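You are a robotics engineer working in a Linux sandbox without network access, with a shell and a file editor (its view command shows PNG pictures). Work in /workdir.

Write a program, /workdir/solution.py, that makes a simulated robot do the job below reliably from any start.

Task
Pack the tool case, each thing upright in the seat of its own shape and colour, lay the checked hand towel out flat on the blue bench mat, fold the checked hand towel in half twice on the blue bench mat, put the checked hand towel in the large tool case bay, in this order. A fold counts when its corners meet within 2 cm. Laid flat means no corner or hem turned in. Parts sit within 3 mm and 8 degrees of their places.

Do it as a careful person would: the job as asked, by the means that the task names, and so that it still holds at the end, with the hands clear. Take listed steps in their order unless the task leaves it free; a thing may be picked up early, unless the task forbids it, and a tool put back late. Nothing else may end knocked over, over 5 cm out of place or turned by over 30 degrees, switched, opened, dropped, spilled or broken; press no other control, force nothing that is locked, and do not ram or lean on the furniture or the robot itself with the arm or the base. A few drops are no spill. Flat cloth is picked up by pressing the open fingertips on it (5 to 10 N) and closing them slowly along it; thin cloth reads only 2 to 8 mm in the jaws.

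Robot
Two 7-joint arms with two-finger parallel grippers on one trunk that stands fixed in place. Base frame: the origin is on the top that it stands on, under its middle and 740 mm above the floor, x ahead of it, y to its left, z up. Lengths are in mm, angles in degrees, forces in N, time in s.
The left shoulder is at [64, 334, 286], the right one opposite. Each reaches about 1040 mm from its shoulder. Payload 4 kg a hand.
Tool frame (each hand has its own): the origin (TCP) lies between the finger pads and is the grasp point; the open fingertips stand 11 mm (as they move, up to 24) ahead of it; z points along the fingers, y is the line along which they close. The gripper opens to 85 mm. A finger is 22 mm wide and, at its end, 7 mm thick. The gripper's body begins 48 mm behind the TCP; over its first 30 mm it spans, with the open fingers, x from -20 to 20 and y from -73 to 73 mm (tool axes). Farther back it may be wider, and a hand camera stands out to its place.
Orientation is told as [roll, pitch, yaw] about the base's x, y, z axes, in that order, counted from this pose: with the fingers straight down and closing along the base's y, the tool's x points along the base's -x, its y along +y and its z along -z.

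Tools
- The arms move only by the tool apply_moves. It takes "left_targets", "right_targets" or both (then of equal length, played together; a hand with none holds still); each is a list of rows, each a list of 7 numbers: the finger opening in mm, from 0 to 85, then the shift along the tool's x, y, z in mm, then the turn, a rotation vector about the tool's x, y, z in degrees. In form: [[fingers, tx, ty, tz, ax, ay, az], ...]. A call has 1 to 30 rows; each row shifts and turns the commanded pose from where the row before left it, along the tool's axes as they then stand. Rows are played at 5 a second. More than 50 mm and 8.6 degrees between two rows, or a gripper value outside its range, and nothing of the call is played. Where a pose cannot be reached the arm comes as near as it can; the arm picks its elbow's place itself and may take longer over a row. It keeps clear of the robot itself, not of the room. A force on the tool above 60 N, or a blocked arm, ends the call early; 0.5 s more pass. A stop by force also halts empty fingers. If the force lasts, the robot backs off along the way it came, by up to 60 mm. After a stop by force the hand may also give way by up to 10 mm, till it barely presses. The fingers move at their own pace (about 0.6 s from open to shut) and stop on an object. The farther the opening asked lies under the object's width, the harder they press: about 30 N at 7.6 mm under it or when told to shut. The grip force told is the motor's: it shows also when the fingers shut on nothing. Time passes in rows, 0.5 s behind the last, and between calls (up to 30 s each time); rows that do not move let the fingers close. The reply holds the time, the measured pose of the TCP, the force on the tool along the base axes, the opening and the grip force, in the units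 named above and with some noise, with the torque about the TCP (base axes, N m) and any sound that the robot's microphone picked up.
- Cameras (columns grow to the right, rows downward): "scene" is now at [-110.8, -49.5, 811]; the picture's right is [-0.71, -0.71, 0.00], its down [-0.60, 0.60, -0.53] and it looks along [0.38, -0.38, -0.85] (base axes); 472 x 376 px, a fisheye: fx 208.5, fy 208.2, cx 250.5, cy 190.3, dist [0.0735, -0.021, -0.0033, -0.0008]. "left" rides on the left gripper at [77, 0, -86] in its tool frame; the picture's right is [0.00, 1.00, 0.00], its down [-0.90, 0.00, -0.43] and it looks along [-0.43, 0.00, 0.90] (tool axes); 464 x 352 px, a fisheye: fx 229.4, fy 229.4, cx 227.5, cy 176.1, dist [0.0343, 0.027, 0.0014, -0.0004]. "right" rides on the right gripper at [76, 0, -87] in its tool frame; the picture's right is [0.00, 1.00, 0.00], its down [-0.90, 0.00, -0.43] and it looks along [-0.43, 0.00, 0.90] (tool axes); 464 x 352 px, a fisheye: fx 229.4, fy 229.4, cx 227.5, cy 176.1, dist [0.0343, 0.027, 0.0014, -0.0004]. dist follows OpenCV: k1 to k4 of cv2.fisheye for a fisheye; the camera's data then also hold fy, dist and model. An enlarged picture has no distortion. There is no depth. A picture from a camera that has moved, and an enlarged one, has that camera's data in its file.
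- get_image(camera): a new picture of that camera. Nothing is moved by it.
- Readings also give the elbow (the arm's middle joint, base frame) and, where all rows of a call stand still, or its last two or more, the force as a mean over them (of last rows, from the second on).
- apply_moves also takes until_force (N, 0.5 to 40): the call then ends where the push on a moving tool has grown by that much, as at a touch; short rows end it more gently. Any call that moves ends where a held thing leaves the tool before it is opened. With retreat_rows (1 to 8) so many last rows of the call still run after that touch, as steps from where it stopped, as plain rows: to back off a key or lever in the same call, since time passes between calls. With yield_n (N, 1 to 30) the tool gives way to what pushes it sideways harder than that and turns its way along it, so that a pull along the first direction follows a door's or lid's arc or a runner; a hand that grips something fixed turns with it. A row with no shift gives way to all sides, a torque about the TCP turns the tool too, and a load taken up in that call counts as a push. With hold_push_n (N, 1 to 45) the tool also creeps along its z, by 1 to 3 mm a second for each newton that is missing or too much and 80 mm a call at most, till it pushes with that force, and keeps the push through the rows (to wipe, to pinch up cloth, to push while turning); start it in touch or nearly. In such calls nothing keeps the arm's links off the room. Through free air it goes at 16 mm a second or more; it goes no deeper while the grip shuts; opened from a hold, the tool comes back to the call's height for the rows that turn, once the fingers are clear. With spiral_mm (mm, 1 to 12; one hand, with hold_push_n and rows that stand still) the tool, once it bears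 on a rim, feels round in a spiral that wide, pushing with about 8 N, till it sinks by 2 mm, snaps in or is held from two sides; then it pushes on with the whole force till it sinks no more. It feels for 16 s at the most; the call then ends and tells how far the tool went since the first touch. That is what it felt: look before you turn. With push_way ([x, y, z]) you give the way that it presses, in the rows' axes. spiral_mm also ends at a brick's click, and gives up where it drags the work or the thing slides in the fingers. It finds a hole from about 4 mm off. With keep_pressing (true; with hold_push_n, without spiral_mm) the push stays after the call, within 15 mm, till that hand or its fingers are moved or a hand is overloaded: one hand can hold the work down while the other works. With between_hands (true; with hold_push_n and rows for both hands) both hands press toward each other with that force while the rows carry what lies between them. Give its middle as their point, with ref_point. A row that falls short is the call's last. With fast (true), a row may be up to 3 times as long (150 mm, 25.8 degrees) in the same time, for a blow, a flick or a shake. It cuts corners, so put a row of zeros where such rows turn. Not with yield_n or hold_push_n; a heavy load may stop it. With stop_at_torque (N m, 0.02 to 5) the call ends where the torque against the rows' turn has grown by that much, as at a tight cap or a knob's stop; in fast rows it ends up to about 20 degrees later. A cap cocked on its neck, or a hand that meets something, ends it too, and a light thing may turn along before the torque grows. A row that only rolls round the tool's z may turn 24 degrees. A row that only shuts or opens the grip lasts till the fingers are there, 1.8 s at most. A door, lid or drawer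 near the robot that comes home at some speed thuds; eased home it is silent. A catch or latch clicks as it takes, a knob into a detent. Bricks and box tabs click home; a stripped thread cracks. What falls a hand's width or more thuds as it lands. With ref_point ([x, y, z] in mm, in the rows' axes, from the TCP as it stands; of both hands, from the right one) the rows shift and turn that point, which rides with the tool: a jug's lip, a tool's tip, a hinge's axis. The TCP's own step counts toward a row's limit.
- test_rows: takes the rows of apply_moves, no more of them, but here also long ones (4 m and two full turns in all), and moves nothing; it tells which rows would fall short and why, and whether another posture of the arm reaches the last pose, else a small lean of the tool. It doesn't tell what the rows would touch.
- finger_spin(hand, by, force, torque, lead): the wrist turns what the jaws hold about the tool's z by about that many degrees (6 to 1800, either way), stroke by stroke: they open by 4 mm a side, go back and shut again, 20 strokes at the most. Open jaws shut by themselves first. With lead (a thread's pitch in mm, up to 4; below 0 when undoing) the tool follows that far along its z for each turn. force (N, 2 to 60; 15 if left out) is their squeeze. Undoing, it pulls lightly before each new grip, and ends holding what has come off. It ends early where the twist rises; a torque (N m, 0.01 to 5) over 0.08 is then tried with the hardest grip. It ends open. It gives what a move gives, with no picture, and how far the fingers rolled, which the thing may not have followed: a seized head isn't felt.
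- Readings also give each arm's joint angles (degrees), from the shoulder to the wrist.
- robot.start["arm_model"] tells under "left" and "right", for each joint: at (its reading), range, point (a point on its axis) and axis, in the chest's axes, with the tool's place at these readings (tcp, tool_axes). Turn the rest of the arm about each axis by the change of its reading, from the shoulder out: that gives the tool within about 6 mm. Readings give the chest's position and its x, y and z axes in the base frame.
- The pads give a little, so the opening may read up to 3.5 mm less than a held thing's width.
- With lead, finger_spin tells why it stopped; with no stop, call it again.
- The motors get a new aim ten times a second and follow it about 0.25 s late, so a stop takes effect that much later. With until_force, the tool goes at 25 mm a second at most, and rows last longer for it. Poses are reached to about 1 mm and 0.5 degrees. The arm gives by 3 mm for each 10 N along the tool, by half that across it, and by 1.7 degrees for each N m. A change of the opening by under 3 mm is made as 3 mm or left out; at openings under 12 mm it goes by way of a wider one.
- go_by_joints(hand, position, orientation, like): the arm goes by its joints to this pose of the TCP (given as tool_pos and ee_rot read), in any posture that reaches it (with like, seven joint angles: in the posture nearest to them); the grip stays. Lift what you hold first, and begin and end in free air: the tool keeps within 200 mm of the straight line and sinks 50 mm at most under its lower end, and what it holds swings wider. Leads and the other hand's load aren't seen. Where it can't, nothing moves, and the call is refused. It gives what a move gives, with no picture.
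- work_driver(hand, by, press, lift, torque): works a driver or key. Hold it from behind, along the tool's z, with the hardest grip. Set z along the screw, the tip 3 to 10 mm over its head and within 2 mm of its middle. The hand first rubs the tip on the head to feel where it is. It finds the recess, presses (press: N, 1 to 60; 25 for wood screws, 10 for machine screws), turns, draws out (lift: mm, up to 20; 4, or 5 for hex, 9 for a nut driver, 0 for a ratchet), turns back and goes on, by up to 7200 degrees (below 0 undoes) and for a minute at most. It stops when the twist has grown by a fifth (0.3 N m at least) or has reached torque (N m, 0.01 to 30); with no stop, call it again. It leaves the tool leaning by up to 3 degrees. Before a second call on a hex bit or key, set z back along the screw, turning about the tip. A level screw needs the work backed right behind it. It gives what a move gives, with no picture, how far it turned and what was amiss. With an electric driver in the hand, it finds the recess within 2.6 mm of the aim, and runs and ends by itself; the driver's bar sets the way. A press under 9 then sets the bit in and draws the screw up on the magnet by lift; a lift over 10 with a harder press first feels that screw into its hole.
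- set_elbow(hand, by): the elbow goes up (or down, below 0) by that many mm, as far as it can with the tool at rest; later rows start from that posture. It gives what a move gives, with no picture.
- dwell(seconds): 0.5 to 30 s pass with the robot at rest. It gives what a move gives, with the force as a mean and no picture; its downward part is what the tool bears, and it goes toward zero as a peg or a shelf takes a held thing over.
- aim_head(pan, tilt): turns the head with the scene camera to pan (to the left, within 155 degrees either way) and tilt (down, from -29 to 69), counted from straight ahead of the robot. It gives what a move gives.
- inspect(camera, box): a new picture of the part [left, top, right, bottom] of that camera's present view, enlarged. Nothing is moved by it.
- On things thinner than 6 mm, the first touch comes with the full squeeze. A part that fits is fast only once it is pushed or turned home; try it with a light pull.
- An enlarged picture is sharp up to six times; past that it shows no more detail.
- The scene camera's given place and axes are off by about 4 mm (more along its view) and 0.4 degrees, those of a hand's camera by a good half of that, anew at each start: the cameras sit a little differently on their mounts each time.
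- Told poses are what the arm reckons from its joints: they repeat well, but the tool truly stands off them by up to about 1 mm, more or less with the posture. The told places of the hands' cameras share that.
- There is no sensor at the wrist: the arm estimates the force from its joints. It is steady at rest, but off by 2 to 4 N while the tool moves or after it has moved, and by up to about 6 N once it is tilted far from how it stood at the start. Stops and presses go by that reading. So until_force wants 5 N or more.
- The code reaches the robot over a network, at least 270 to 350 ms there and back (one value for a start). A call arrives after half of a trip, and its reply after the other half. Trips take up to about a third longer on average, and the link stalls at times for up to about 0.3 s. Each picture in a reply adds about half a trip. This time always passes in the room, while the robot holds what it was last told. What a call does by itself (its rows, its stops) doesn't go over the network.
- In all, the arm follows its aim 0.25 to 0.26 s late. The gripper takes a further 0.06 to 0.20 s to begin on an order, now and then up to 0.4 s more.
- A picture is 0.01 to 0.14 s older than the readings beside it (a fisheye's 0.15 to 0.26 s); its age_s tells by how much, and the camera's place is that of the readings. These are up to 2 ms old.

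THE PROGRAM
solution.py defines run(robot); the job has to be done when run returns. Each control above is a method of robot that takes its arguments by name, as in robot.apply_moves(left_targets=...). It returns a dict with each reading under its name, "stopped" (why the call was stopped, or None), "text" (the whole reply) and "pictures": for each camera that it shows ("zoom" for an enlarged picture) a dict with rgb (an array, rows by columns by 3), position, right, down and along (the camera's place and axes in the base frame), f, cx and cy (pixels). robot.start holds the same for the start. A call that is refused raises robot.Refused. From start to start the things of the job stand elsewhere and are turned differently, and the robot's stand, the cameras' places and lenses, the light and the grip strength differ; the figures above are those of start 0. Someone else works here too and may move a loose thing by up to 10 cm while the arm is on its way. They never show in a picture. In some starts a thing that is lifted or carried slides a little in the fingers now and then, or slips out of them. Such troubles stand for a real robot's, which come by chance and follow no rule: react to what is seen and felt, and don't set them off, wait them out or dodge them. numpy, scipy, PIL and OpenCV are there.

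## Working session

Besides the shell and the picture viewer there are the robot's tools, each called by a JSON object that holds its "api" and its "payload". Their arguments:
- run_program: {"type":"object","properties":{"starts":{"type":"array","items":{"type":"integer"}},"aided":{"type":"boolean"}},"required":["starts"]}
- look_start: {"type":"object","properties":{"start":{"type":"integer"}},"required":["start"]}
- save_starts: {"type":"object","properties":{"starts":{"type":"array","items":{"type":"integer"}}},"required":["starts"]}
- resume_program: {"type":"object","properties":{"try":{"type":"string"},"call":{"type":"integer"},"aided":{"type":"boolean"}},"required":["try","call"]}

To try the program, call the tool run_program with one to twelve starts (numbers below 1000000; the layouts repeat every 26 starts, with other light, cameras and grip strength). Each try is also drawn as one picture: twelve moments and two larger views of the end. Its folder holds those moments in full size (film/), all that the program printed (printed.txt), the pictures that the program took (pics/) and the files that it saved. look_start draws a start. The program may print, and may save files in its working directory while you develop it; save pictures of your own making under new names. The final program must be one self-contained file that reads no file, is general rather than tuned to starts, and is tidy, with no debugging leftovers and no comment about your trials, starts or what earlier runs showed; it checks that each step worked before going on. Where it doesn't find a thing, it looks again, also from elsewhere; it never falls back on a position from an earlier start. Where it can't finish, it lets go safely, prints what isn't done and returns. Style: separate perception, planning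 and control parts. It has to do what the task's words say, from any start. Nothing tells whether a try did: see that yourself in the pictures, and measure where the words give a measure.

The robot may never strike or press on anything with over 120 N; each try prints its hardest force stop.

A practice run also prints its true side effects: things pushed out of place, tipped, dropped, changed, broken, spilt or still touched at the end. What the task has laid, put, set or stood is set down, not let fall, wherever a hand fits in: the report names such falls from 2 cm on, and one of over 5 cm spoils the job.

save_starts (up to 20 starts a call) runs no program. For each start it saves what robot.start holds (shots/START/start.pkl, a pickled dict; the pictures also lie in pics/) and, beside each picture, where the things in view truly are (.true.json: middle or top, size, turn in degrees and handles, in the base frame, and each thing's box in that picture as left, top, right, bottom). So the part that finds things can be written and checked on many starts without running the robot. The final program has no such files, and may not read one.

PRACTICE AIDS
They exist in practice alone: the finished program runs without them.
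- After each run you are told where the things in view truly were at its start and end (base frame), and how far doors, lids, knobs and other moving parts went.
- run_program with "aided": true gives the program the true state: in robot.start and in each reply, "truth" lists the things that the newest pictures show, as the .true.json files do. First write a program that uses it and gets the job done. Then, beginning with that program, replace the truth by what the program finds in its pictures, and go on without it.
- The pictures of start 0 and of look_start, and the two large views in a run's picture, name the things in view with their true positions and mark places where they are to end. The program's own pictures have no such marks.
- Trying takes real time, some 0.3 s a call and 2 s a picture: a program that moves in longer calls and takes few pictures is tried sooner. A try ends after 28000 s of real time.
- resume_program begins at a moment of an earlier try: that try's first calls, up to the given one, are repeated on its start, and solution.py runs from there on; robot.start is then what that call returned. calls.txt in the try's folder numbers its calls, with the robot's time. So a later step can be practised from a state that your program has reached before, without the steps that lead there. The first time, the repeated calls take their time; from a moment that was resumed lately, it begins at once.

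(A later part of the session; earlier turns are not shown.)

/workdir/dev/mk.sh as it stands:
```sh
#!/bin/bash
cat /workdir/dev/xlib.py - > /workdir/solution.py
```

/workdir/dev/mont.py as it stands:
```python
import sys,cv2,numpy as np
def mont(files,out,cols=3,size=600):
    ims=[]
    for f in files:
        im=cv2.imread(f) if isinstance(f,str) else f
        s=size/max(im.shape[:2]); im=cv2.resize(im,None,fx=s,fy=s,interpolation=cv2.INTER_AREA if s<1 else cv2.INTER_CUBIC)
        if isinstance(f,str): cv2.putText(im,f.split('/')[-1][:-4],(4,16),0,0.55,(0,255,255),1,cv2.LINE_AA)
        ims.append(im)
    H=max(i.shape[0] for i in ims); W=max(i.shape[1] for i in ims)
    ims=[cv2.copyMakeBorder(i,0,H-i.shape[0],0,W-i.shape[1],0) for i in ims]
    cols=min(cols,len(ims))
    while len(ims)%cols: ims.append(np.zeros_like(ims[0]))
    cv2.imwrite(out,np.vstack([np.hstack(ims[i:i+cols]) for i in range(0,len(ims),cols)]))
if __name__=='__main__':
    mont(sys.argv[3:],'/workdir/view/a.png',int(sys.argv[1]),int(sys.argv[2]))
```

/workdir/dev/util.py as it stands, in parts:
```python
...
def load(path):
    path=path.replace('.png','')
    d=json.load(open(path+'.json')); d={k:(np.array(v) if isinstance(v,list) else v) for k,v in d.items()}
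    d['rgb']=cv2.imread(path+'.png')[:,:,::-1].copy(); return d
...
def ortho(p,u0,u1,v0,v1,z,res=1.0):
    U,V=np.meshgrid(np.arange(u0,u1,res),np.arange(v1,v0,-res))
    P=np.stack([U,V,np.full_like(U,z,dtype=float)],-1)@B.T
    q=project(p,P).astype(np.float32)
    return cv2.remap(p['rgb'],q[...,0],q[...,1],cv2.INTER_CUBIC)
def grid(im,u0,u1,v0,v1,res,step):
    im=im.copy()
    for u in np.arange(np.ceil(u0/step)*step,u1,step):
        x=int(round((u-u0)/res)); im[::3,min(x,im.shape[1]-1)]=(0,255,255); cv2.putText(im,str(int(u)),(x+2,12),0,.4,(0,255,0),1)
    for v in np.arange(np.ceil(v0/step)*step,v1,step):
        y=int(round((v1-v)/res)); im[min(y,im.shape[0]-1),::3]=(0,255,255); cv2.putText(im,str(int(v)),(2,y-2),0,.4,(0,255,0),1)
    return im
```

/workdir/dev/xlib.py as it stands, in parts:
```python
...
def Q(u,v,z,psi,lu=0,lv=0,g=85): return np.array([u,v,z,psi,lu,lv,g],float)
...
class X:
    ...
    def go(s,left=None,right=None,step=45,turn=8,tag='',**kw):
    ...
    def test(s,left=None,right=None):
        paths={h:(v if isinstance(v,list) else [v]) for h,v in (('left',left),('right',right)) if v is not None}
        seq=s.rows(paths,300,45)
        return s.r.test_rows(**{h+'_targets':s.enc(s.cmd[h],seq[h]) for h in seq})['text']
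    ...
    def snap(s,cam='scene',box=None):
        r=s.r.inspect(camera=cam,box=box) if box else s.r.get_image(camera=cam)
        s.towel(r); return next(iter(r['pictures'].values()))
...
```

View /workdir/view/a.png

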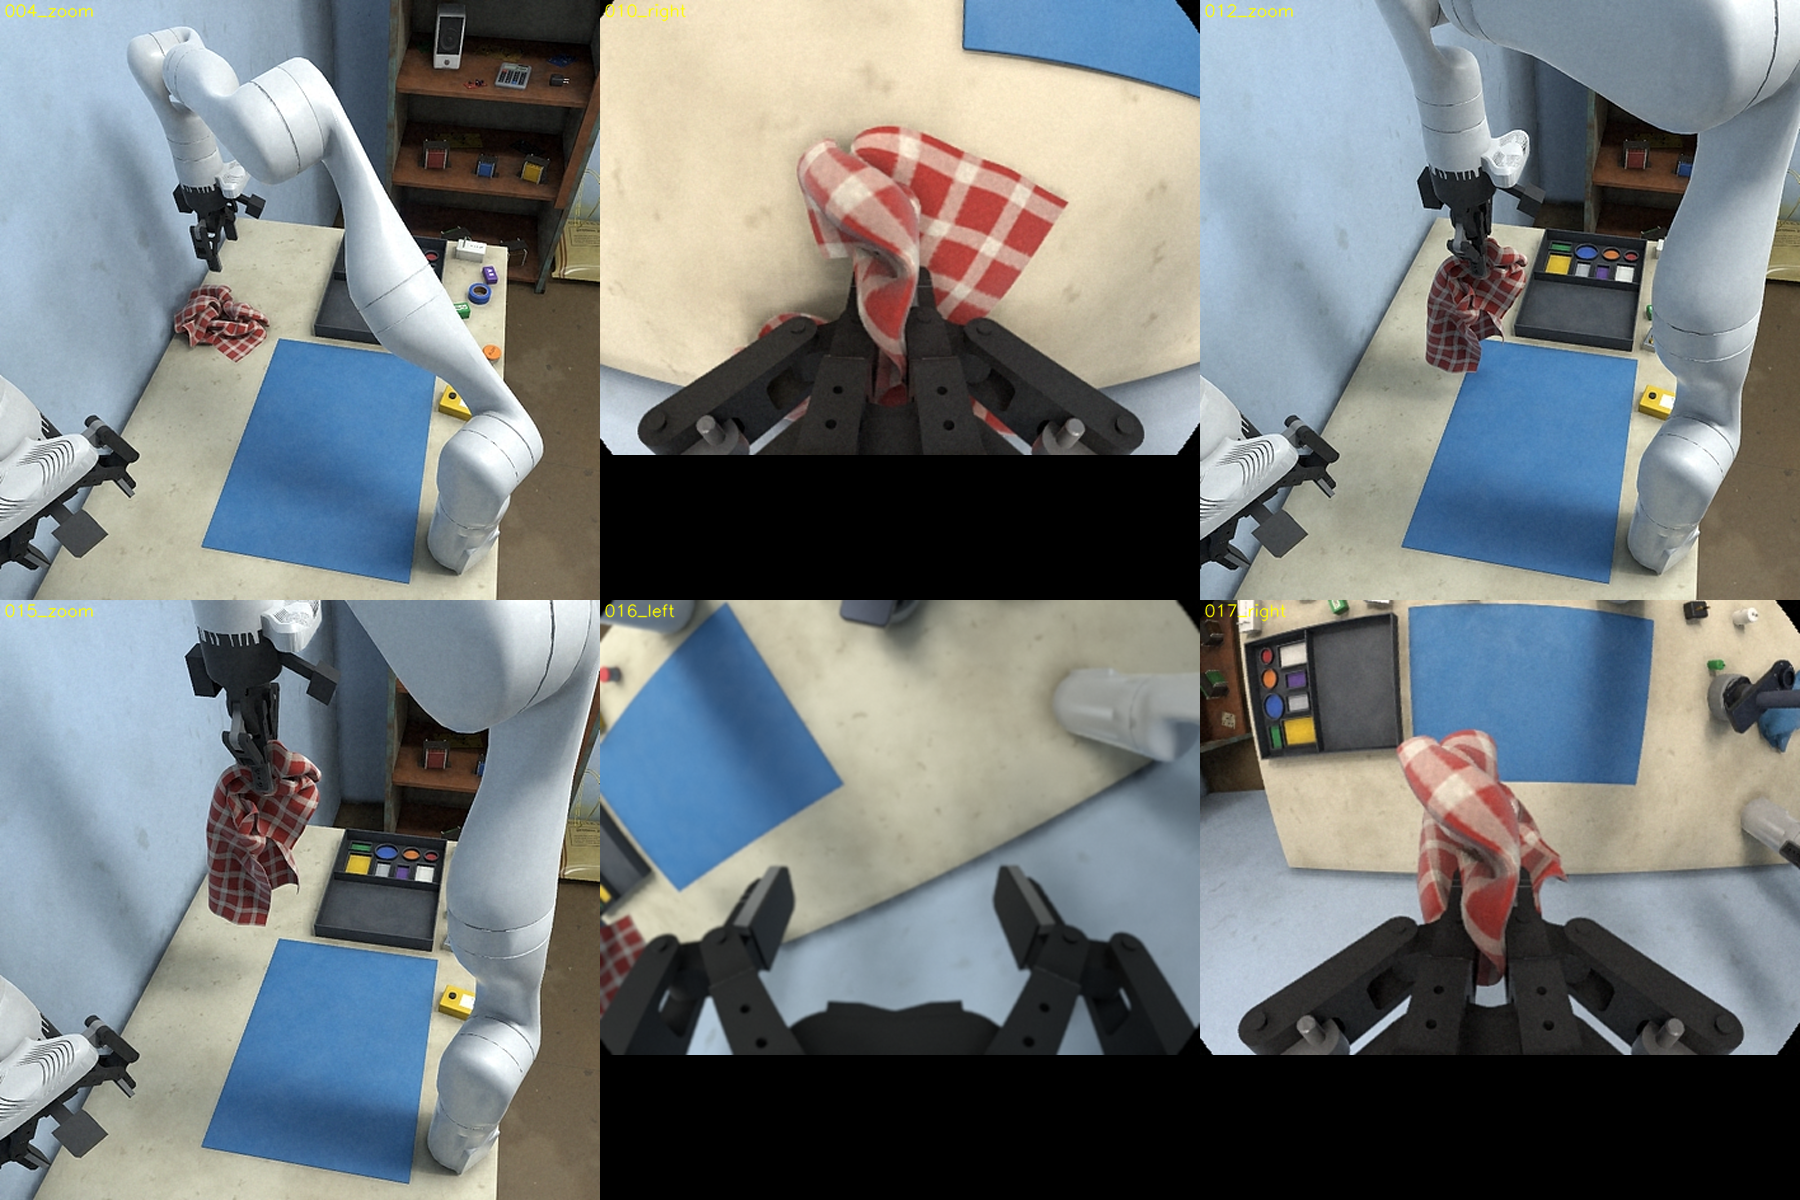

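```bash
cd /workdir; cat >> dev/xlib.py <<'E'
def ext(w):
    return 11+57.15*(np.sqrt(1-((w/2-5)/57.15)**2)-np.cos(np.radians(41)))*13/14
BOX=[150,110,300,260]
def pinch(x,poses,w=40,surf=3,push=7):
    kw={h:np.r_[q[:2],70,q[3:6],w] for h,q in poses.items()}
    x.go(**kw,tag='above')
    kw={h:np.r_[q[:2],surf+ext(w)+1,q[3:6],w] for h,q in poses.items()}
    x.go(**kw,step=15,tag='near')
    kw={h:[np.r_[q[:2],surf+ext(w)+1,q[3:6],g] for g in (w,w,w,w*.6,w*.3,0,0)] for h,q in poses.items()}
    x.go(**kw,hold_push_n=push,tag='pinch')
def release(x,hands,w=45,up=80):
    x.go(**{h:[x.d(h,g=w),x.d(h,dz=up,g=w)] for h in hands},step=25,tag='release')
E
dev/mk.sh <<'E'
def run(robot):
    x=X(robot)
    x.go(left=Q(50,250,300,60),right=Q(560,100,330,180,g=0))
    x.go(right=[Q(560,100,270,180,g=0),Q(330,100,50,180,g=0)],step=25,tag='lay')
    release(x,['right'],85,150)
    x.snap('scene',BOX)
    c=x.tc[np.argmax(x.tc[:,0])]; mid=np.array(x.tw['centre'])@B
    d=(mid-c)[:2]; d/=np.linalg.norm(d); psi=np.degrees(np.arctan2(d[1],d[0]))%360
    print(c,psi)
    x.go(right=Q(*(c[:2]+20*d),150,psi,g=40)); x.snap('right')
    pinch(x,{'right':Q(*(c[:2]+25*d),0,psi)})
    x.snap('right')
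    x.go(right=[Q(*(c[:2]+20*d),200,psi,g=0),Q(400,120,510,180,0,20,g=0)],step=40,tag='lift')
    x.snap('scene',[130,60,330,260])
    x.go(right=[Q(230,130,490,180,0,20,g=0),Q(230,130,440,180,0,20,g=0),Q(670,100,50,180,g=0)],step=30,tag='lay')
    x.snap('scene',BOX)
    x.snap('right')
E
```

```text
(no output)
```

{"api": "resume_program", "payload": {"try": "007_start0", "call": 13, "aided": true}}

```text
start 0: the program ran to its end; ended at 67 s after 15 calls; force stops 0; side effects: kit case is still touched; kit towel is still touched; picture: runs/008_start0/film.png
truly, at the start (base frame, mm): solder reel middle [179.0, -442.0, 15.0], turned -141.0 degrees; signal finder middle [254.0, -512.0, 17.0], turned 32.0 degrees; flux tin middle [318.0, -644.0, 11.0], turned -67.0 degrees; aerial splitter middle [394.0, -606.0, 14.0], turned -60.0 degrees; fuse carton middle [450.0, -668.0, 12.0], turned -24.0 degrees; tape roll middle [467.0, -747.0, 10.0], turned -41.0 degrees; meter battery middle [501.0, -810.0, 9.0], turned -27.0 degrees; power adaptor middle [587.0, -825.0, 23.0], turned 40.0 degrees; checked hand towel middle [729.0, -229.0, 20.0], its own corners [[720.0, -305.0, 1.0], [607.0, -207.0, 2.0], [681.0, -145.0, 23.0], [842.0, -226.0, 1.0]], 26% lying open; blue bench mat top [332.0, -269.0, 3.0], turned -45.0 degrees; large tool case bay top [552.0, -530.0, 5.0], turned -45.0 degrees
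truly, at the end (base frame, mm): solder reel middle [179.0, -442.0, 15.0], turned -141.0 degrees; signal finder middle [254.0, -512.0, 17.0], turned 32.0 degrees; flux tin middle [318.0, -644.0, 11.0], turned -67.0 degrees; aerial splitter middle [394.0, -606.0, 14.0], turned -60.0 degrees; fuse carton middle [450.0, -668.0, 12.0], turned -24.0 degrees; tape roll middle [467.0, -747.0, 10.0], turned -41.0 degrees; meter battery middle [501.0, -810.0, 9.0], turned -27.0 degrees; power adaptor middle [587.0, -825.0, 23.0], turned 40.0 degrees; checked hand towel middle [406.0, -227.0, 15.0], its own corners [[288.0, -77.0, 16.0], [329.0, -207.0, 5.0], [555.0, -413.0, 45.0], [459.0, -215.0, 5.0]], 38% lying open; blue bench mat top [332.0, -269.0, 3.0], turned -45.0 degrees; large tool case bay top [555.0, -533.0, 5.0], turned -45.0 degrees; tool case middle [607.0, -587.0, 18.0], turned -45.0 degrees; blue t-shirt middle [-140.0, 128.0, 22.0], its own corners (two of the hem, then the upper outer ends) [[-159.0, 76.0, 3.0], [-141.0, 135.0, 2.0], [-73.0, 108.0, 1.0], [-252.0, 179.0, 2.0]], the middle of its top edge [-133.0, 185.0, 2.0], 22% lying open
[33.5 rt12.5]  l [49.6, 249.7, 300.6, 59.7, 0.3, -0.1, 85.2] F[-0.7, 2.4, 0.9] gf0.0 j[40, -8, -9, 115, -1, 73, 117] r [559.6, 100.4, 330.2, 179.9, 0.0, 0.0, 4.0] F[-1.1, 1.2, 0.9] gf29.4 j[6, 13, 7, 87, -2, 80, -44] 
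[37.5 rt16.3] lay r [330.5, 99.7, 50.0, 179.8, 0.1, -0.0, 4.0] F[1.3, 2.1, 0.1] gf29.4 j[35, 28, 1, 134, -2, 18, -78] 
[40.4 rt6.1] release r [329.6, 100.6, 200.1, 179.7, 0.1, 0.1, 85.2] F[-1.6, 0.6, 0.5] gf0.0 j[34, 7, 0, 122, 0, 52, -80] 
   towel [[347, 132, 13], [404, 87, 22], [501, 107, 4], [470, 218, 14]] mid [362. 123.  24.] open 0.23 top 78.0 {}
[501.33870786 106.77312396   4.        ] 173.3407927338632
[42.7 rt1.1]  r [481.7, 109.0, 150.2, 173.3, 0.0, 0.1, 40.0] F[0.1, 2.2, 1.9] gf0.1 j[16, 20, 8, 116, -4, 45, -58] 
   towel [[347, 132, 13], [404, 87, 22], [501, 107, 4], [470, 218, 14]] mid [362. 123.  24.] open 0.23 top 78.0 {}
[44.5 rt0.8] above r [476.8, 110.0, 70.5, 173.3, 0.0, 0.0, 40.0] F[-0.9, 2.3, 0.2] gf0.1 j[16, 29, 6, 121, -6, 30, -57] 
[45.9 rt1.5] near r [476.9, 109.4, 27.0, 173.3, 0.0, 0.0, 40.0] F[-1.9, 1.3, 0.9] gf0.3 j[15, 36, 5, 123, -8, 22, -55] 
[53.5 rt19.0] pinch r [477.2, 109.2, 28.3, 173.4, -0.0, -0.1, 3.2] F[-0.9, 0.1, 5.4] gf7.7 j[15, 35, 5, 123, -8, 22, -55] 
   towel [[349, 134, 12], [403, 85, 21], [501, 107, 4], [470, 218, 14]] mid [362. 123.  24.] open 0.22 top 78.0 {}
[58.5 rt18.9] lift r [398.7, 120.7, 506.5, 180.1, 0.2, 20.2, 2.8] F[-0.6, 1.1, -1.1] gf7.5 j[20, -9, 5, 81, -9, 90, -62] 
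   towel [[298, 168, 111], [395, 88, 164], [424, 129, 484], [397, 151, 277]] mid [360. 120. 295.] open 0.11 top 505.0 {}
[65.3 rt19.6] lay r [669.0, 100.1, 47.9, 180.1, -0.5, 0.1, 2.8] F[-6.2, 2.8, 3.4] gf7.9 j[-3, 43, 10, 97, -11, 42, -27] 
   towel [[258, 149, 16], [379, 86, 5], [684, 100, 45], [477, 173, 5]] mid [448. 127.  15.] open 0.38 top 46.0 {}
   towel [[258, 149, 16], [379, 86, 5], [684, 100, 45], [477, 173, 5]] mid [448. 127.  15.] open 0.38 top 46.0 {}
```

```bash
cd /workdir; ls runs/008_start0/pics; python3 dev/mont.py 3 600 $(ls runs/008_start0/pics/*.png | tail -n 6)
```

```text
018_right.json
018_right.png
023_zoom.json
023_zoom.png
026_right.json
026_right.png
031_right.json
031_right.png
033_zoom.json
033_zoom.png
037_zoom.json
037_zoom.png
038_right.json
038_right.png
```

View /workdir/view/a.png

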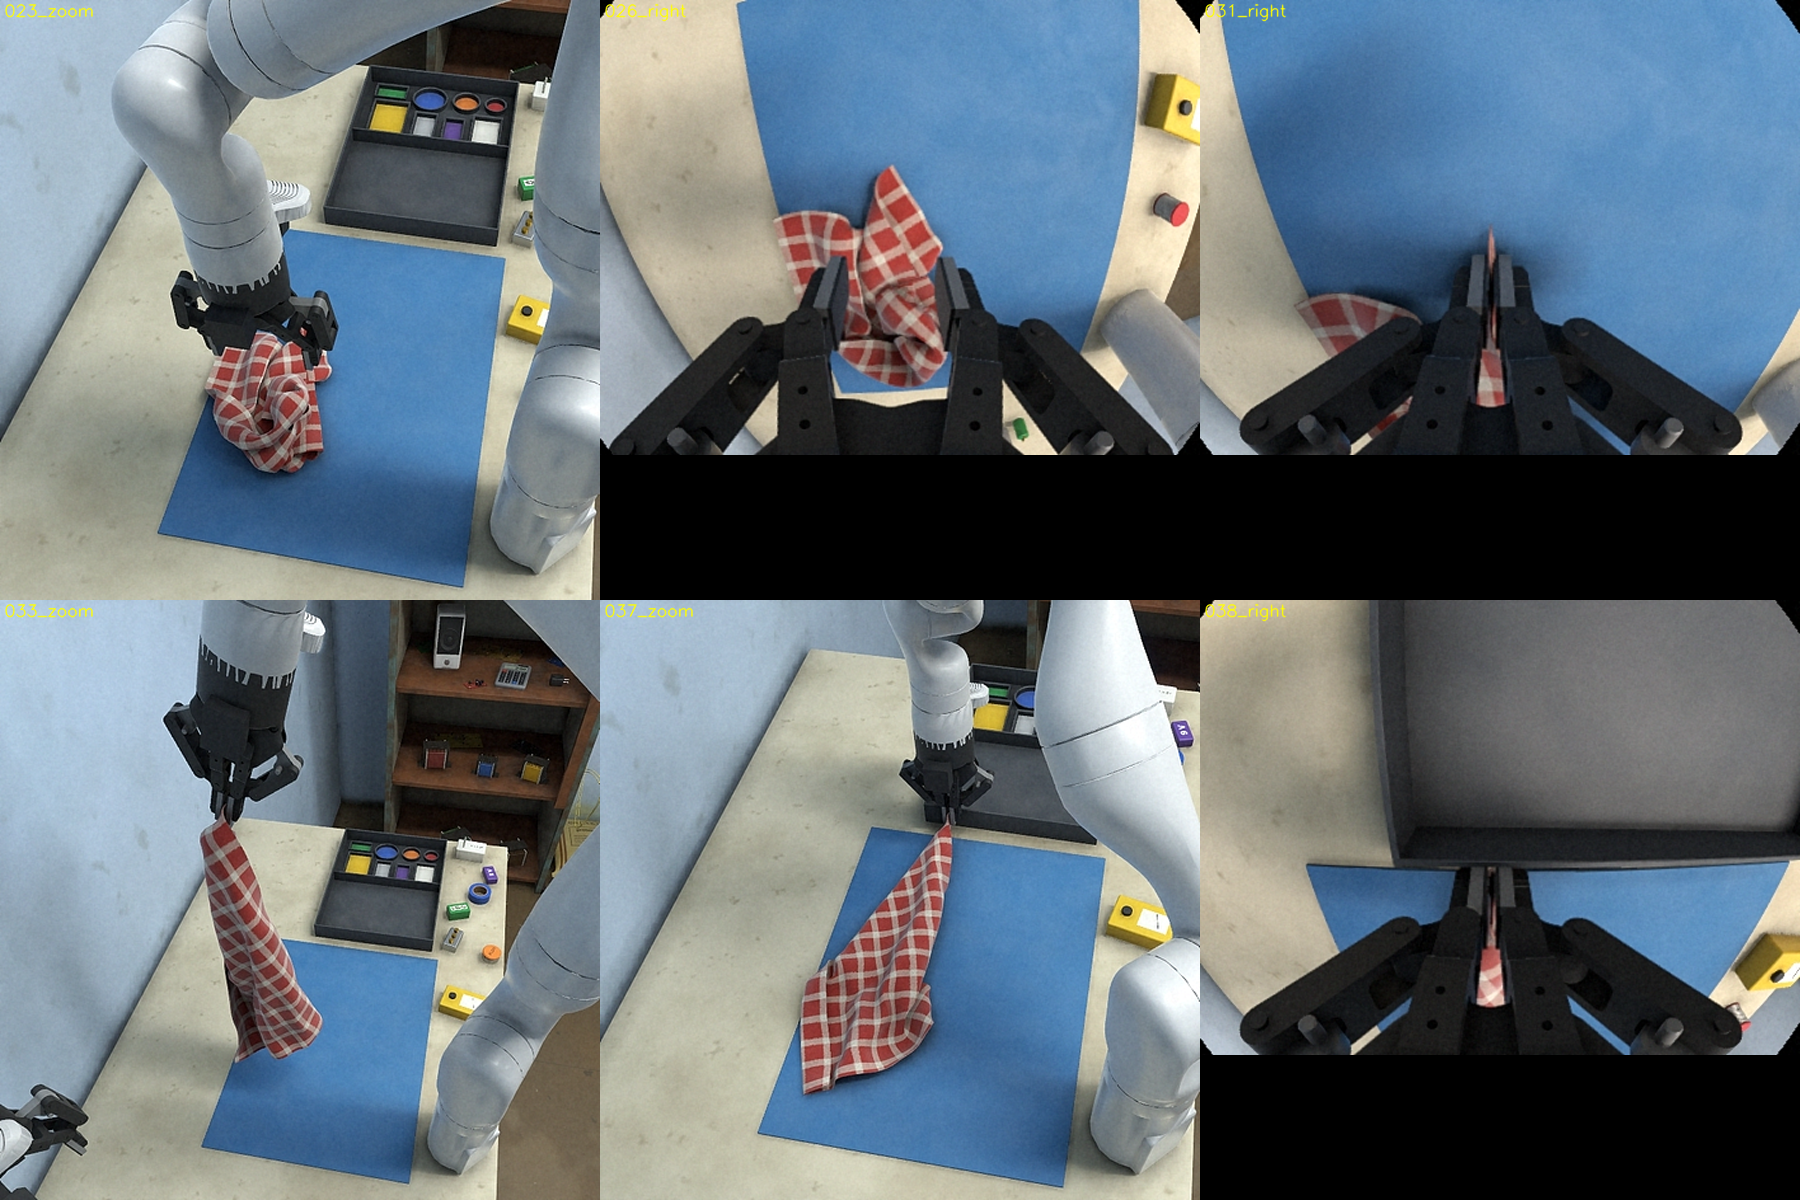

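```bash
cd /workdir; cat runs/008_start0/calls.txt | tail -3; dev/mk.sh <<'E'
def run(robot):
    x=X(robot)
    x.go(right=Q(640,100,70,180,g=0))
    x.snap('scene',BOX)
    c=x.tc[np.argmin(x.tc[:,0])]; mid=np.array(x.tw['centre'])@B
    d=(mid-c)[:2]; d/=np.linalg.norm(d); psi=np.degrees(np.arctan2(d[1],d[0]))
    print(c,psi)
    x.go(left=Q(*(c[:2]+20*d),150,psi,g=40)); x.snap('left')
    pinch(x,{'left':Q(*(c[:2]+25*d),0,psi)})
    x.snap('left')
    x.go(left=Q(225,50,300,0,g=0),right=Q(625,50,300,180,g=0),step=40,tag='lift')
    x.snap('scene',[130,60,330,260])
    x.go(left=Q(215,50,300,0,g=0),right=Q(635,50,300,180,g=0),step=40,tag='stretch')
    x.snap('scene',[130,60,330,260])
    x.go(left=[Q(215,0,220,0,g=0),Q(215,250,45,0,g=0)],right=[Q(635,0,220,180,g=0),Q(635,250,45,180,g=0)],step=30,tag='lay')
    release(x,['left','right'],45,150)
    x.snap('scene',BOX)
    x.snap('right')
E
```

```text
26 65.3 s apply_moves
27 65.7 s inspect
28 66.2 s get_image
```

{"api": "resume_program", "payload": {"try": "008_start0", "call": 28, "aided": true}}

```text
start 0: the program ran to its end; ended at 92 s after 16 calls; force stops 0; side effects: none; picture: runs/009_start0/film.png
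truly, at the start (base frame, mm): solder reel middle [179.0, -442.0, 15.0], turned -141.0 degrees; signal finder middle [254.0, -512.0, 17.0], turned 32.0 degrees; flux tin middle [318.0, -644.0, 11.0], turned -67.0 degrees; aerial splitter middle [394.0, -606.0, 14.0], turned -60.0 degrees; fuse carton middle [450.0, -668.0, 12.0], turned -24.0 degrees; tape roll middle [467.0, -747.0, 10.0], turned -41.0 degrees; meter battery middle [501.0, -810.0, 9.0], turned -27.0 degrees; power adaptor middle [587.0, -825.0, 23.0], turned 40.0 degrees; checked hand towel middle [729.0, -229.0, 20.0], its own corners [[720.0, -305.0, 1.0], [607.0, -207.0, 2.0], [681.0, -145.0, 23.0], [842.0, -226.0, 1.0]], 26% lying open; blue bench mat top [332.0, -269.0, 3.0], turned -45.0 degrees; large tool case bay top [552.0, -530.0, 5.0], turned -45.0 degrees
truly, at the end (base frame, mm): solder reel middle [179.0, -442.0, 15.0], turned -141.0 degrees; signal finder middle [254.0, -512.0, 17.0], turned 32.0 degrees; flux tin middle [318.0, -644.0, 11.0], turned -67.0 degrees; aerial splitter middle [394.0, -606.0, 14.0], turned -60.0 degrees; fuse carton middle [450.0, -668.0, 12.0], turned -24.0 degrees; tape roll middle [467.0, -747.0, 10.0], turned -41.0 degrees; meter battery middle [501.0, -810.0, 9.0], turned -27.0 degrees; power adaptor middle [587.0, -825.0, 23.0], turned 40.0 degrees; checked hand towel middle [441.0, -140.0, 5.0], its own corners [[272.0, 26.0, 1.0], [311.0, -134.0, 4.0], [659.0, -262.0, 15.0], [404.0, -331.0, 4.0]], 62% lying open; blue bench mat top [332.0, -269.0, 3.0], turned -45.0 degrees; large tool case bay top [555.0, -533.0, 5.0], turned -45.0 degrees; tool case middle [607.0, -587.0, 18.0], turned -45.0 degrees; lamp starter middle [-7.0, -78.0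, 17.0], turned -45.0 degrees
[67.5 rt3.1]  r [641.7, 99.2, 69.3, 179.6, 0.4, -0.2, 2.8] F[1.1, 0.1, 0.8] gf6.7 j[1, 38, 11, 101, -10, 41, -30] 
   towel [[259, 150, 17], [379, 86, 5], [658, 100, 67], [477, 173, 6]] mid [444. 126.  15.] open 0.37 top 69.0 {}
[258.80108191 149.90663761  17.        ] -7.3940086425982665
[71.6 rt7.3]  l [278.1, 148.3, 149.5, -7.2, -0.3, 0.2, 39.5] F[0.1, 0.2, 0.0] gf0.1 j[48, 35, -20, 91, 14, 57, 160] 
   towel [[259, 150, 17], [379, 86, 5], [658, 100, 67], [477, 173, 6]] mid [444. 126.  15.] open 0.37 top 69.0 {}
[73.4 rt3.5] above l [283.8, 148.0, 68.9, -7.2, -0.4, 0.2, 39.5] F[-0.8, 0.6, -1.4] gf0.0 j[48, 43, -18, 95, 17, 46, 158] 
[74.9 rt3.9] near l [283.7, 147.4, 27.7, -7.1, -0.3, 0.2, 40.0] F[0.0, 0.7, 4.7] gf0.8 j[50, 46, -16, 96, 18, 40, 157] 
[78.3 rt11.6] pinch l [284.3, 146.7, 30.1, -7.3, 0.2, -0.2, 2.5] F[-1.9, 0.8, 5.4] gf29.8 j[50, 46, -16, 96, 18, 40, 157] 
   towel [[260, 151, 10], [379, 86, 4], [658, 100, 67], [477, 173, 5]] mid [443. 125.  15.] open 0.34 top 69.0 {}
[81.2 rt6.6] lift l [224.6, 49.2, 296.0, 0.2, -0.3, 0.3, 2.5] F[0.8, 0.2, -1.0] gf30.4 j[59, 25, -22, 78, 10, 79, 143] r [623.8, 51.1, 300.8, 179.6, 0.4, -0.1, 2.8] F[-1.9, 3.5, 0.4] gf7.5 j[1, 16, 15, 89, -4, 75, -31] 
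   towel [[181, 48, 212], [308, 62, 147], [641, 51, 298], [532, 78, 74]] mid [407.  51. 223.] open 0.14 top 300.0 {}
[83.4 rt3.5] stretch l [215.8, 49.1, 295.6, 0.2, -0.4, 0.3, 2.5] F[0.2, 1.2, -0.9] gf29.5 j[59, 24, -23, 80, 9, 78, 143] r [633.9, 50.8, 300.9, 179.6, 0.3, -0.2, 2.8] F[-2.3, 1.8, -0.4] gf7.4 j[0, 18, 15, 87, -4, 76, -30] 
   towel [[175, 47, 209], [318, 61, 156], [651, 51, 298], [524, 64, 80]] mid [407.  48. 232.] open 0.12 top 300.0 {}
[88.1 rt9.9] lay l [213.6, 251.1, 40.7, 0.2, -0.4, 0.3, 2.5] F[1.4, 1.1, 0.5] gf30.4 j[37, 38, -16, 113, 19, 32, 158] r [636.3, 250.3, 45.3, 179.6, 0.2, -0.3, 2.8] F[-2.5, 0.3, 0.0] gf7.7 j[12, 51, 12, 78, -11, 52, -43] 
[90.7 rt3.6] release l [214.9, 250.4, 192.1, 0.1, -0.3, 0.3, 44.8] F[-3.5, -0.8, 0.5] gf0.1 j[30, 23, -26, 103, 12, 57, 165] r [635.5, 250.2, 195.7, 179.6, 0.3, -0.2, 45.2] F[-0.2, 1.2, -2.3] gf0.0 j[13, 40, 13, 69, -9, 71, -45] 
   towel [[174, 211, 1], [315, 125, 4], [651, 281, 15], [520, 52, 4]] mid [411. 213.   5.] open 0.62 top 27.0 {}
   towel [[174, 211, 1], [315, 125, 4], [651, 281, 15], [520, 52, 4]] mid [411. 213.   5.] open 0.62 top 27.0 {}
```

```bash
cd /workdir; python3 dev/mont.py 3 600 $(ls runs/009_start0/pics/*.png | tail -n 6)
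```

```text
(no output)
```

View /workdir/view/a.png

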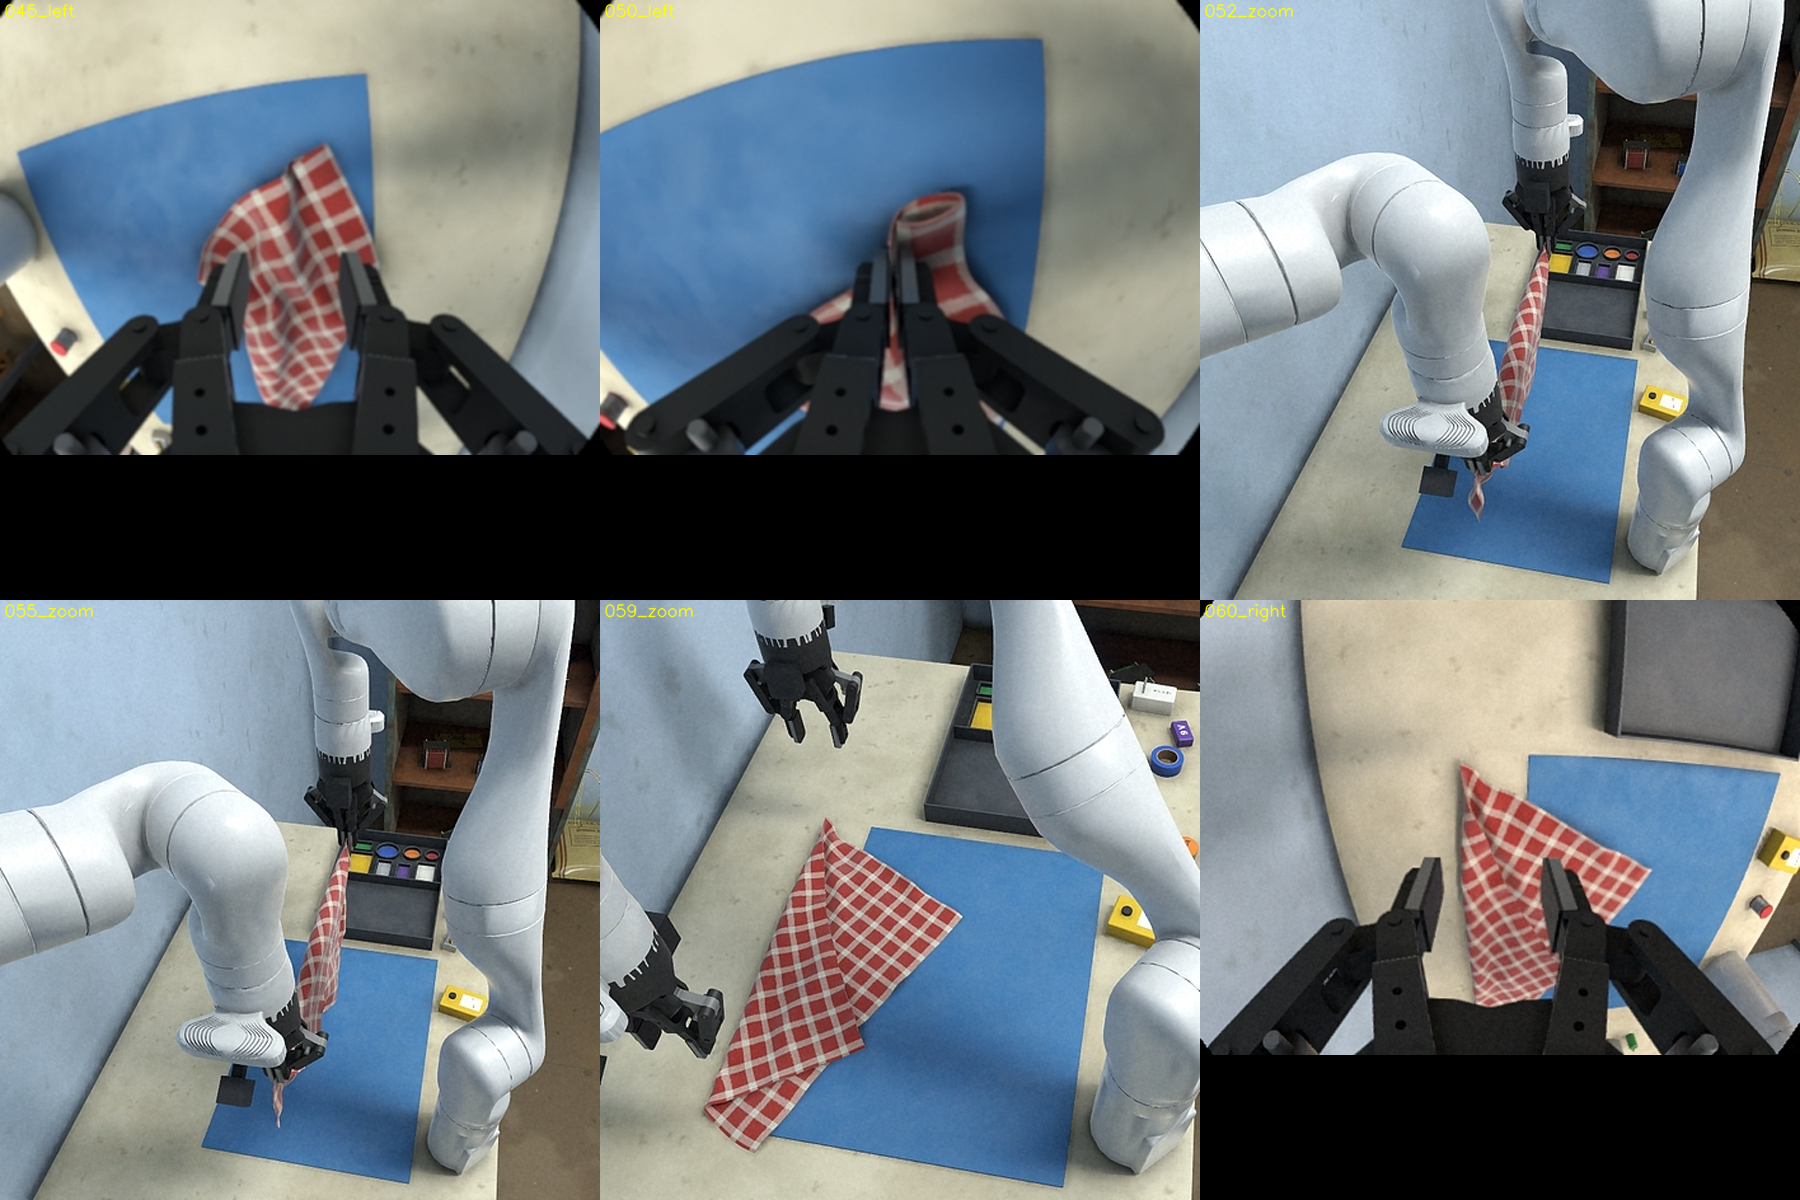

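```bash
cd /workdir; cat runs/009_start0/calls.txt | tail -1; dev/mk.sh <<'E'
def run(robot):
    x=X(robot)
    x.snap('scene',BOX)
    a,b=x.tc[0][:2],x.tc[3][:2]
    e=(b-a)/np.linalg.norm(b-a); n=np.array([-e[1],e[0]]); psi=np.degrees(np.arctan2(e[1],e[0]))+180
    pl=a+18*e+14*n; pr=b-18*e+14*n
    x.go(left=Q(*pl,120,psi,g=36),right=Q(*pr,120,psi,g=36))
    pinch(x,{'left':Q(*pl,0,psi),'right':Q(*pr,0,psi)},w=36)
    x.snap('left'); x.snap('right')
    x.go(left=[x.d('left',dz=150),Q(255,200,380,180,g=0)],right=[x.d('right',dz=150),Q(595,200,380,180,g=0)],step=40,tag='lift')
    x.snap('scene',[130,60,330,260])
    for lean in (0,-15,-30): print(lean,x.test(left=Q(255,-85,30,180,0,lean),right=Q(595,-85,30,180,0,lean)))
    x.go(left=[Q(253,290,330,180,g=0),Q(253,270,290,180,g=0),Q(253,20,60,180,0,-10,g=0),Q(253,-85,32,180,0,-15,g=0)],right=[Q(597,290,330,180,g=0),Q(597,270,290,180,g=0),Q(597,20,60,180,0,-10,g=0),Q(597,-85,32,180,0,-15,g=0)],step=30,tag='lay')
    x.snap('scene',BOX)
    release(x,['left','right'],36,100)
    x.go(left=Q(100,200,300,180),right=Q(470,44,330,180))
    x.snap('scene',BOX)
    x.snap('right')
    x.snap('right',[110,20,350,220])
E
```

```text
44 91.5 s get_image
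```

{"api": "resume_program", "payload": {"try": "009_start0", "call": 44, "aided": true}}

```text
start 0: the program ran to its end; ended at 127 s after 19 calls; force stops 0; side effects: none; picture: runs/010_start0/film.png
truly, at the start (base frame, mm): solder reel middle [179.0, -442.0, 15.0], turned -141.0 degrees; signal finder middle [254.0, -512.0, 17.0], turned 32.0 degrees; flux tin middle [318.0, -644.0, 11.0], turned -67.0 degrees; aerial splitter middle [394.0, -606.0, 14.0], turned -60.0 degrees; fuse carton middle [450.0, -668.0, 12.0], turned -24.0 degrees; tape roll middle [467.0, -747.0, 10.0], turned -41.0 degrees; meter battery middle [501.0, -810.0, 9.0], turned -27.0 degrees; power adaptor middle [587.0, -825.0, 23.0], turned 40.0 degrees; checked hand towel middle [729.0, -229.0, 20.0], its own corners [[720.0, -305.0, 1.0], [607.0, -207.0, 2.0], [681.0, -145.0, 23.0], [842.0, -226.0, 1.0]], 26% lying open; blue bench mat top [332.0, -269.0, 3.0], turned -45.0 degrees; large tool case bay top [552.0, -530.0, 5.0], turned -45.0 degrees
truly, at the end (base frame, mm): solder reel middle [179.0, -442.0, 15.0], turned -141.0 degrees; signal finder middle [254.0, -512.0, 17.0], turned 32.0 degrees; flux tin middle [318.0, -644.0, 11.0], turned -67.0 degrees; aerial splitter middle [394.0, -606.0, 14.0], turned -60.0 degrees; fuse carton middle [450.0, -668.0, 12.0], turned -24.0 degrees; tape roll middle [467.0, -747.0, 10.0], turned -41.0 degrees; power adaptor middle [587.0, -825.0, 23.0], turned 40.0 degrees; checked hand towel middle [320.0, -286.0, 5.0], its own corners [[89.0, -232.0, 4.0], [287.0, -57.0, 17.0], [555.0, -343.0, 4.0], [359.0, -513.0, 4.0]], 98% lying open; blue bench mat top [332.0, -269.0, 3.0], turned -45.0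 degrees; large tool case bay top [555.0, -533.0, 5.0], turned -45.0 degrees; lamp starter middle [-7.0, -78.0, 17.0], turned -45.0 degrees; blue t-shirt middle [-140.0, 128.0, 22.0], its own corners (two of the hem, then the upper outer ends) [[-159.0, 76.0, 3.0], [-141.0, 135.0, 2.0], [-73.0, 108.0, 1.0], [-252.0, 179.0, 2.0]], the middle of its top edge [-133.0, 185.0, 2.0], 22% lying open
gf0.2 j[15, 29, 16, 123, -16, 30, -57] 
[99.7 rt2.0] near l [196.3, 216.0, 26.1, 155.2, -0.1, 0.3, 36.0] F[-1.3, 1.1, 0.9] gf0.1 j[61, 38, 10, 117, -13, 26, 28] r [510.0, 71.9, 27.0, 155.2, 0.2, 0.1, 36.5] F[-0.9, 0.4, 5.6] gf0.1 j[12, 35, 12, 125, -19, 22, -54] 
[107.3 rt20.4] pinch l [198.3, 217.6, 27.2, 155.4, 0.4, 0.1, 3.5] F[-3.2, 1.2, 8.6] gf4.9 j[60, 37, 9, 117, -13, 26, 28] r [511.0, 72.7, 28.5, 155.4, 0.1, 0.4, 2.8] F[0.8, 3.0, 8.4] gf2.9 j[12, 35, 12, 125, -19, 22, -54] 
   towel [[182, 224, 16], [309, 121, 4], [652, 272, 11], [523, 66, 9]] mid [410. 206.   5.] open 0.61 top 26.0 {}
   towel [[182, 224, 16], [309, 121, 4], [652, 272, 11], [523, 66, 9]] mid [410. 206.   5.] open 0.61 top 26.0 {}
[111.4 rt10.3] lift l [254.7, 198.7, 375.8, 179.7, -0.1, -0.2, 2.0] F[0.4, 0.6, -0.2] gf29.7 j[67, 19, 19, 71, -6, 91, -4] r [593.3, 201.0, 376.4, 179.7, -0.3, -0.4, 2.8] F[1.4, 0.1, -0.1] gf3.3 j[15, 28, 17, 58, -8, 96, -46] 
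   towel [[237, 199, 365], [250, 173, 95], [635, 204, 111], [607, 200, 358]] mid [430. 194. 229.] open 0.18 top 367.0 {}
0 left hand would fall short: row 2 (row 2: the arm would meet the robot's body; short by 18.0 mm and 0.0 degrees; no clear posture reaches the last pose from here; it does with the tool turned by [-15.0, 0.0, 0.0] degrees about the base axes)
-15 every row is in reach
-30 every row is in reach
[118.1 rt14.6] lay l [251.6, -87.8, 30.4, 179.8, -0.1, -14.9, 2.0] F[-1.2, 2.2, 7.3] gf30.0 j[81, 49, 6, 90, -28, 37, -10] r [595.1, -86.5, 30.6, 180.0, -0.1, -15.1, 2.8] F[0.6, 1.6, 1.2] gf2.7 j[0, 38, 21, 122, 1, 29, -28] 
   towel [[233, -91, 21], [243, 164, 17], [636, 150, 4], [610, -92, 13]] mid [429.  24.   5.] open 0.96 top 24.0 {}
[121.9 rt5.8] release l [251.1, -87.0, 127.7, 179.9, -0.4, -15.1, 36.0] F[-0.6, -0.2, -2.5] gf0.1 j[82, 40, 8, 86, -24, 50, -16] r [595.3, -85.6, 130.9, 180.0, 0.0, -15.2, 36.5] F[-0.4, 2.2, 0.4] gf0.1 j[4, 25, 25, 117, 5, 47, -29] 
[125.3 rt2.1]  l [99.8, 198.1, 297.0, 179.7, -0.1, 0.1, 84.8] F[-1.5, 1.2, -1.1] gf0.0 j[77, 0, 17, 108, 0, 72, -14] r [469.2, 44.8, 327.1, 180.0, -0.1, -0.2, 85.2] F[-0.4, 1.2, 0.3] gf0.1 j[21, 0, 16, 103, 0, 77, -51] 
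   towel [[227, -101, 4], [243, 163, 17], [635, 150, 4], [617, -109, 4]] mid [429.  24.   5.] open 0.98 top 17.0 {}
   towel [[227, -101, 4], [243, 163, 17], [635, 150, 4], [617, -109, 4]] mid [429.  24.   5.] open 0.98 top 17.0 {}
   towel [[227, -101, 4], [243, 163, 17], [635, 150, 4], [617, -109, 4]] mid [429.  24.   5.] open 0.98 top 17.0 {}
```

```bash
cd /workdir; python3 dev/mont.py 4 470 $(ls runs/010_start0/pics/*.png | tail -n 7)
```

```text
(no output)
```

View /workdir/view/a.png

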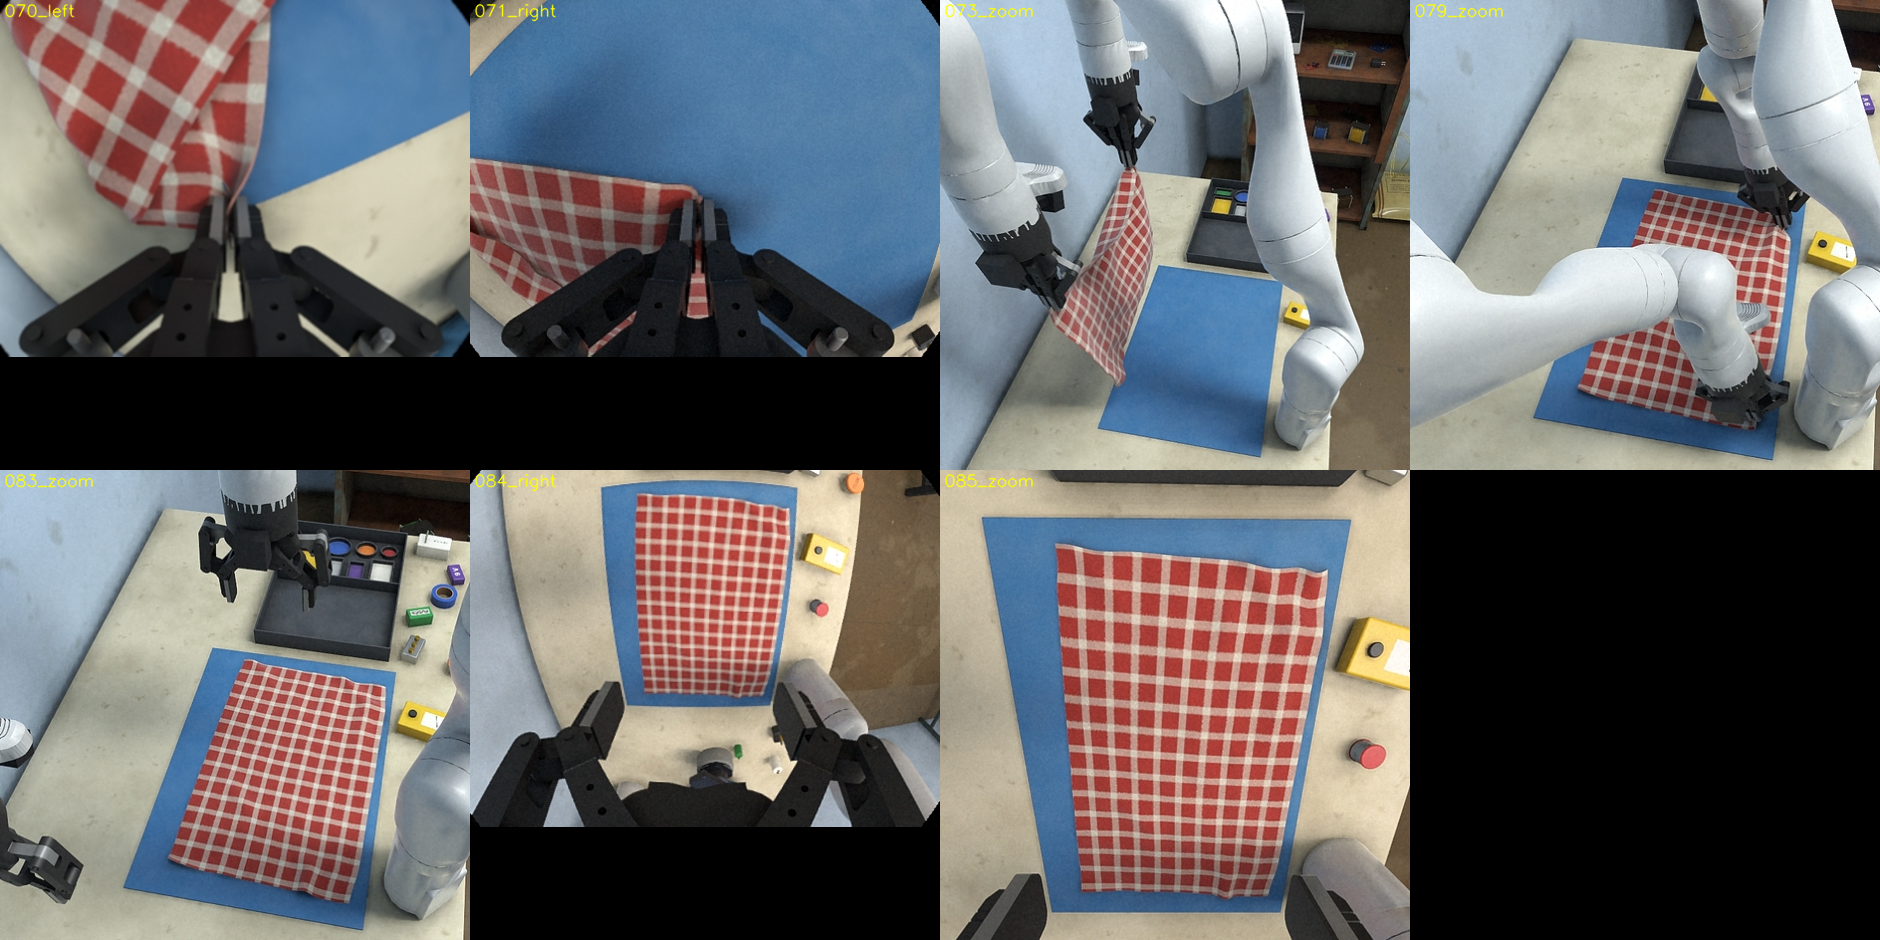

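```bash
cd /workdir; python3 - <<'E'
import sys; sys.path.insert(0,'/workdir/dev')
from util import *
p=load('/workdir/runs/010_start0/pics/085_zoom')
a=grid(ortho(p,180,680,-140,230,4,.5),180,680,-140,230,.5,50)
p=load('/workdir/runs/010_start0/pics/083_zoom')
b=grid(ortho(p,180,680,-140,230,4,.5),180,680,-140,230,.5,50)
cv2.imwrite('/workdir/view/a.png',np.hstack([a,b])[:,:,::-1])
E
```

```text
(no output)
```

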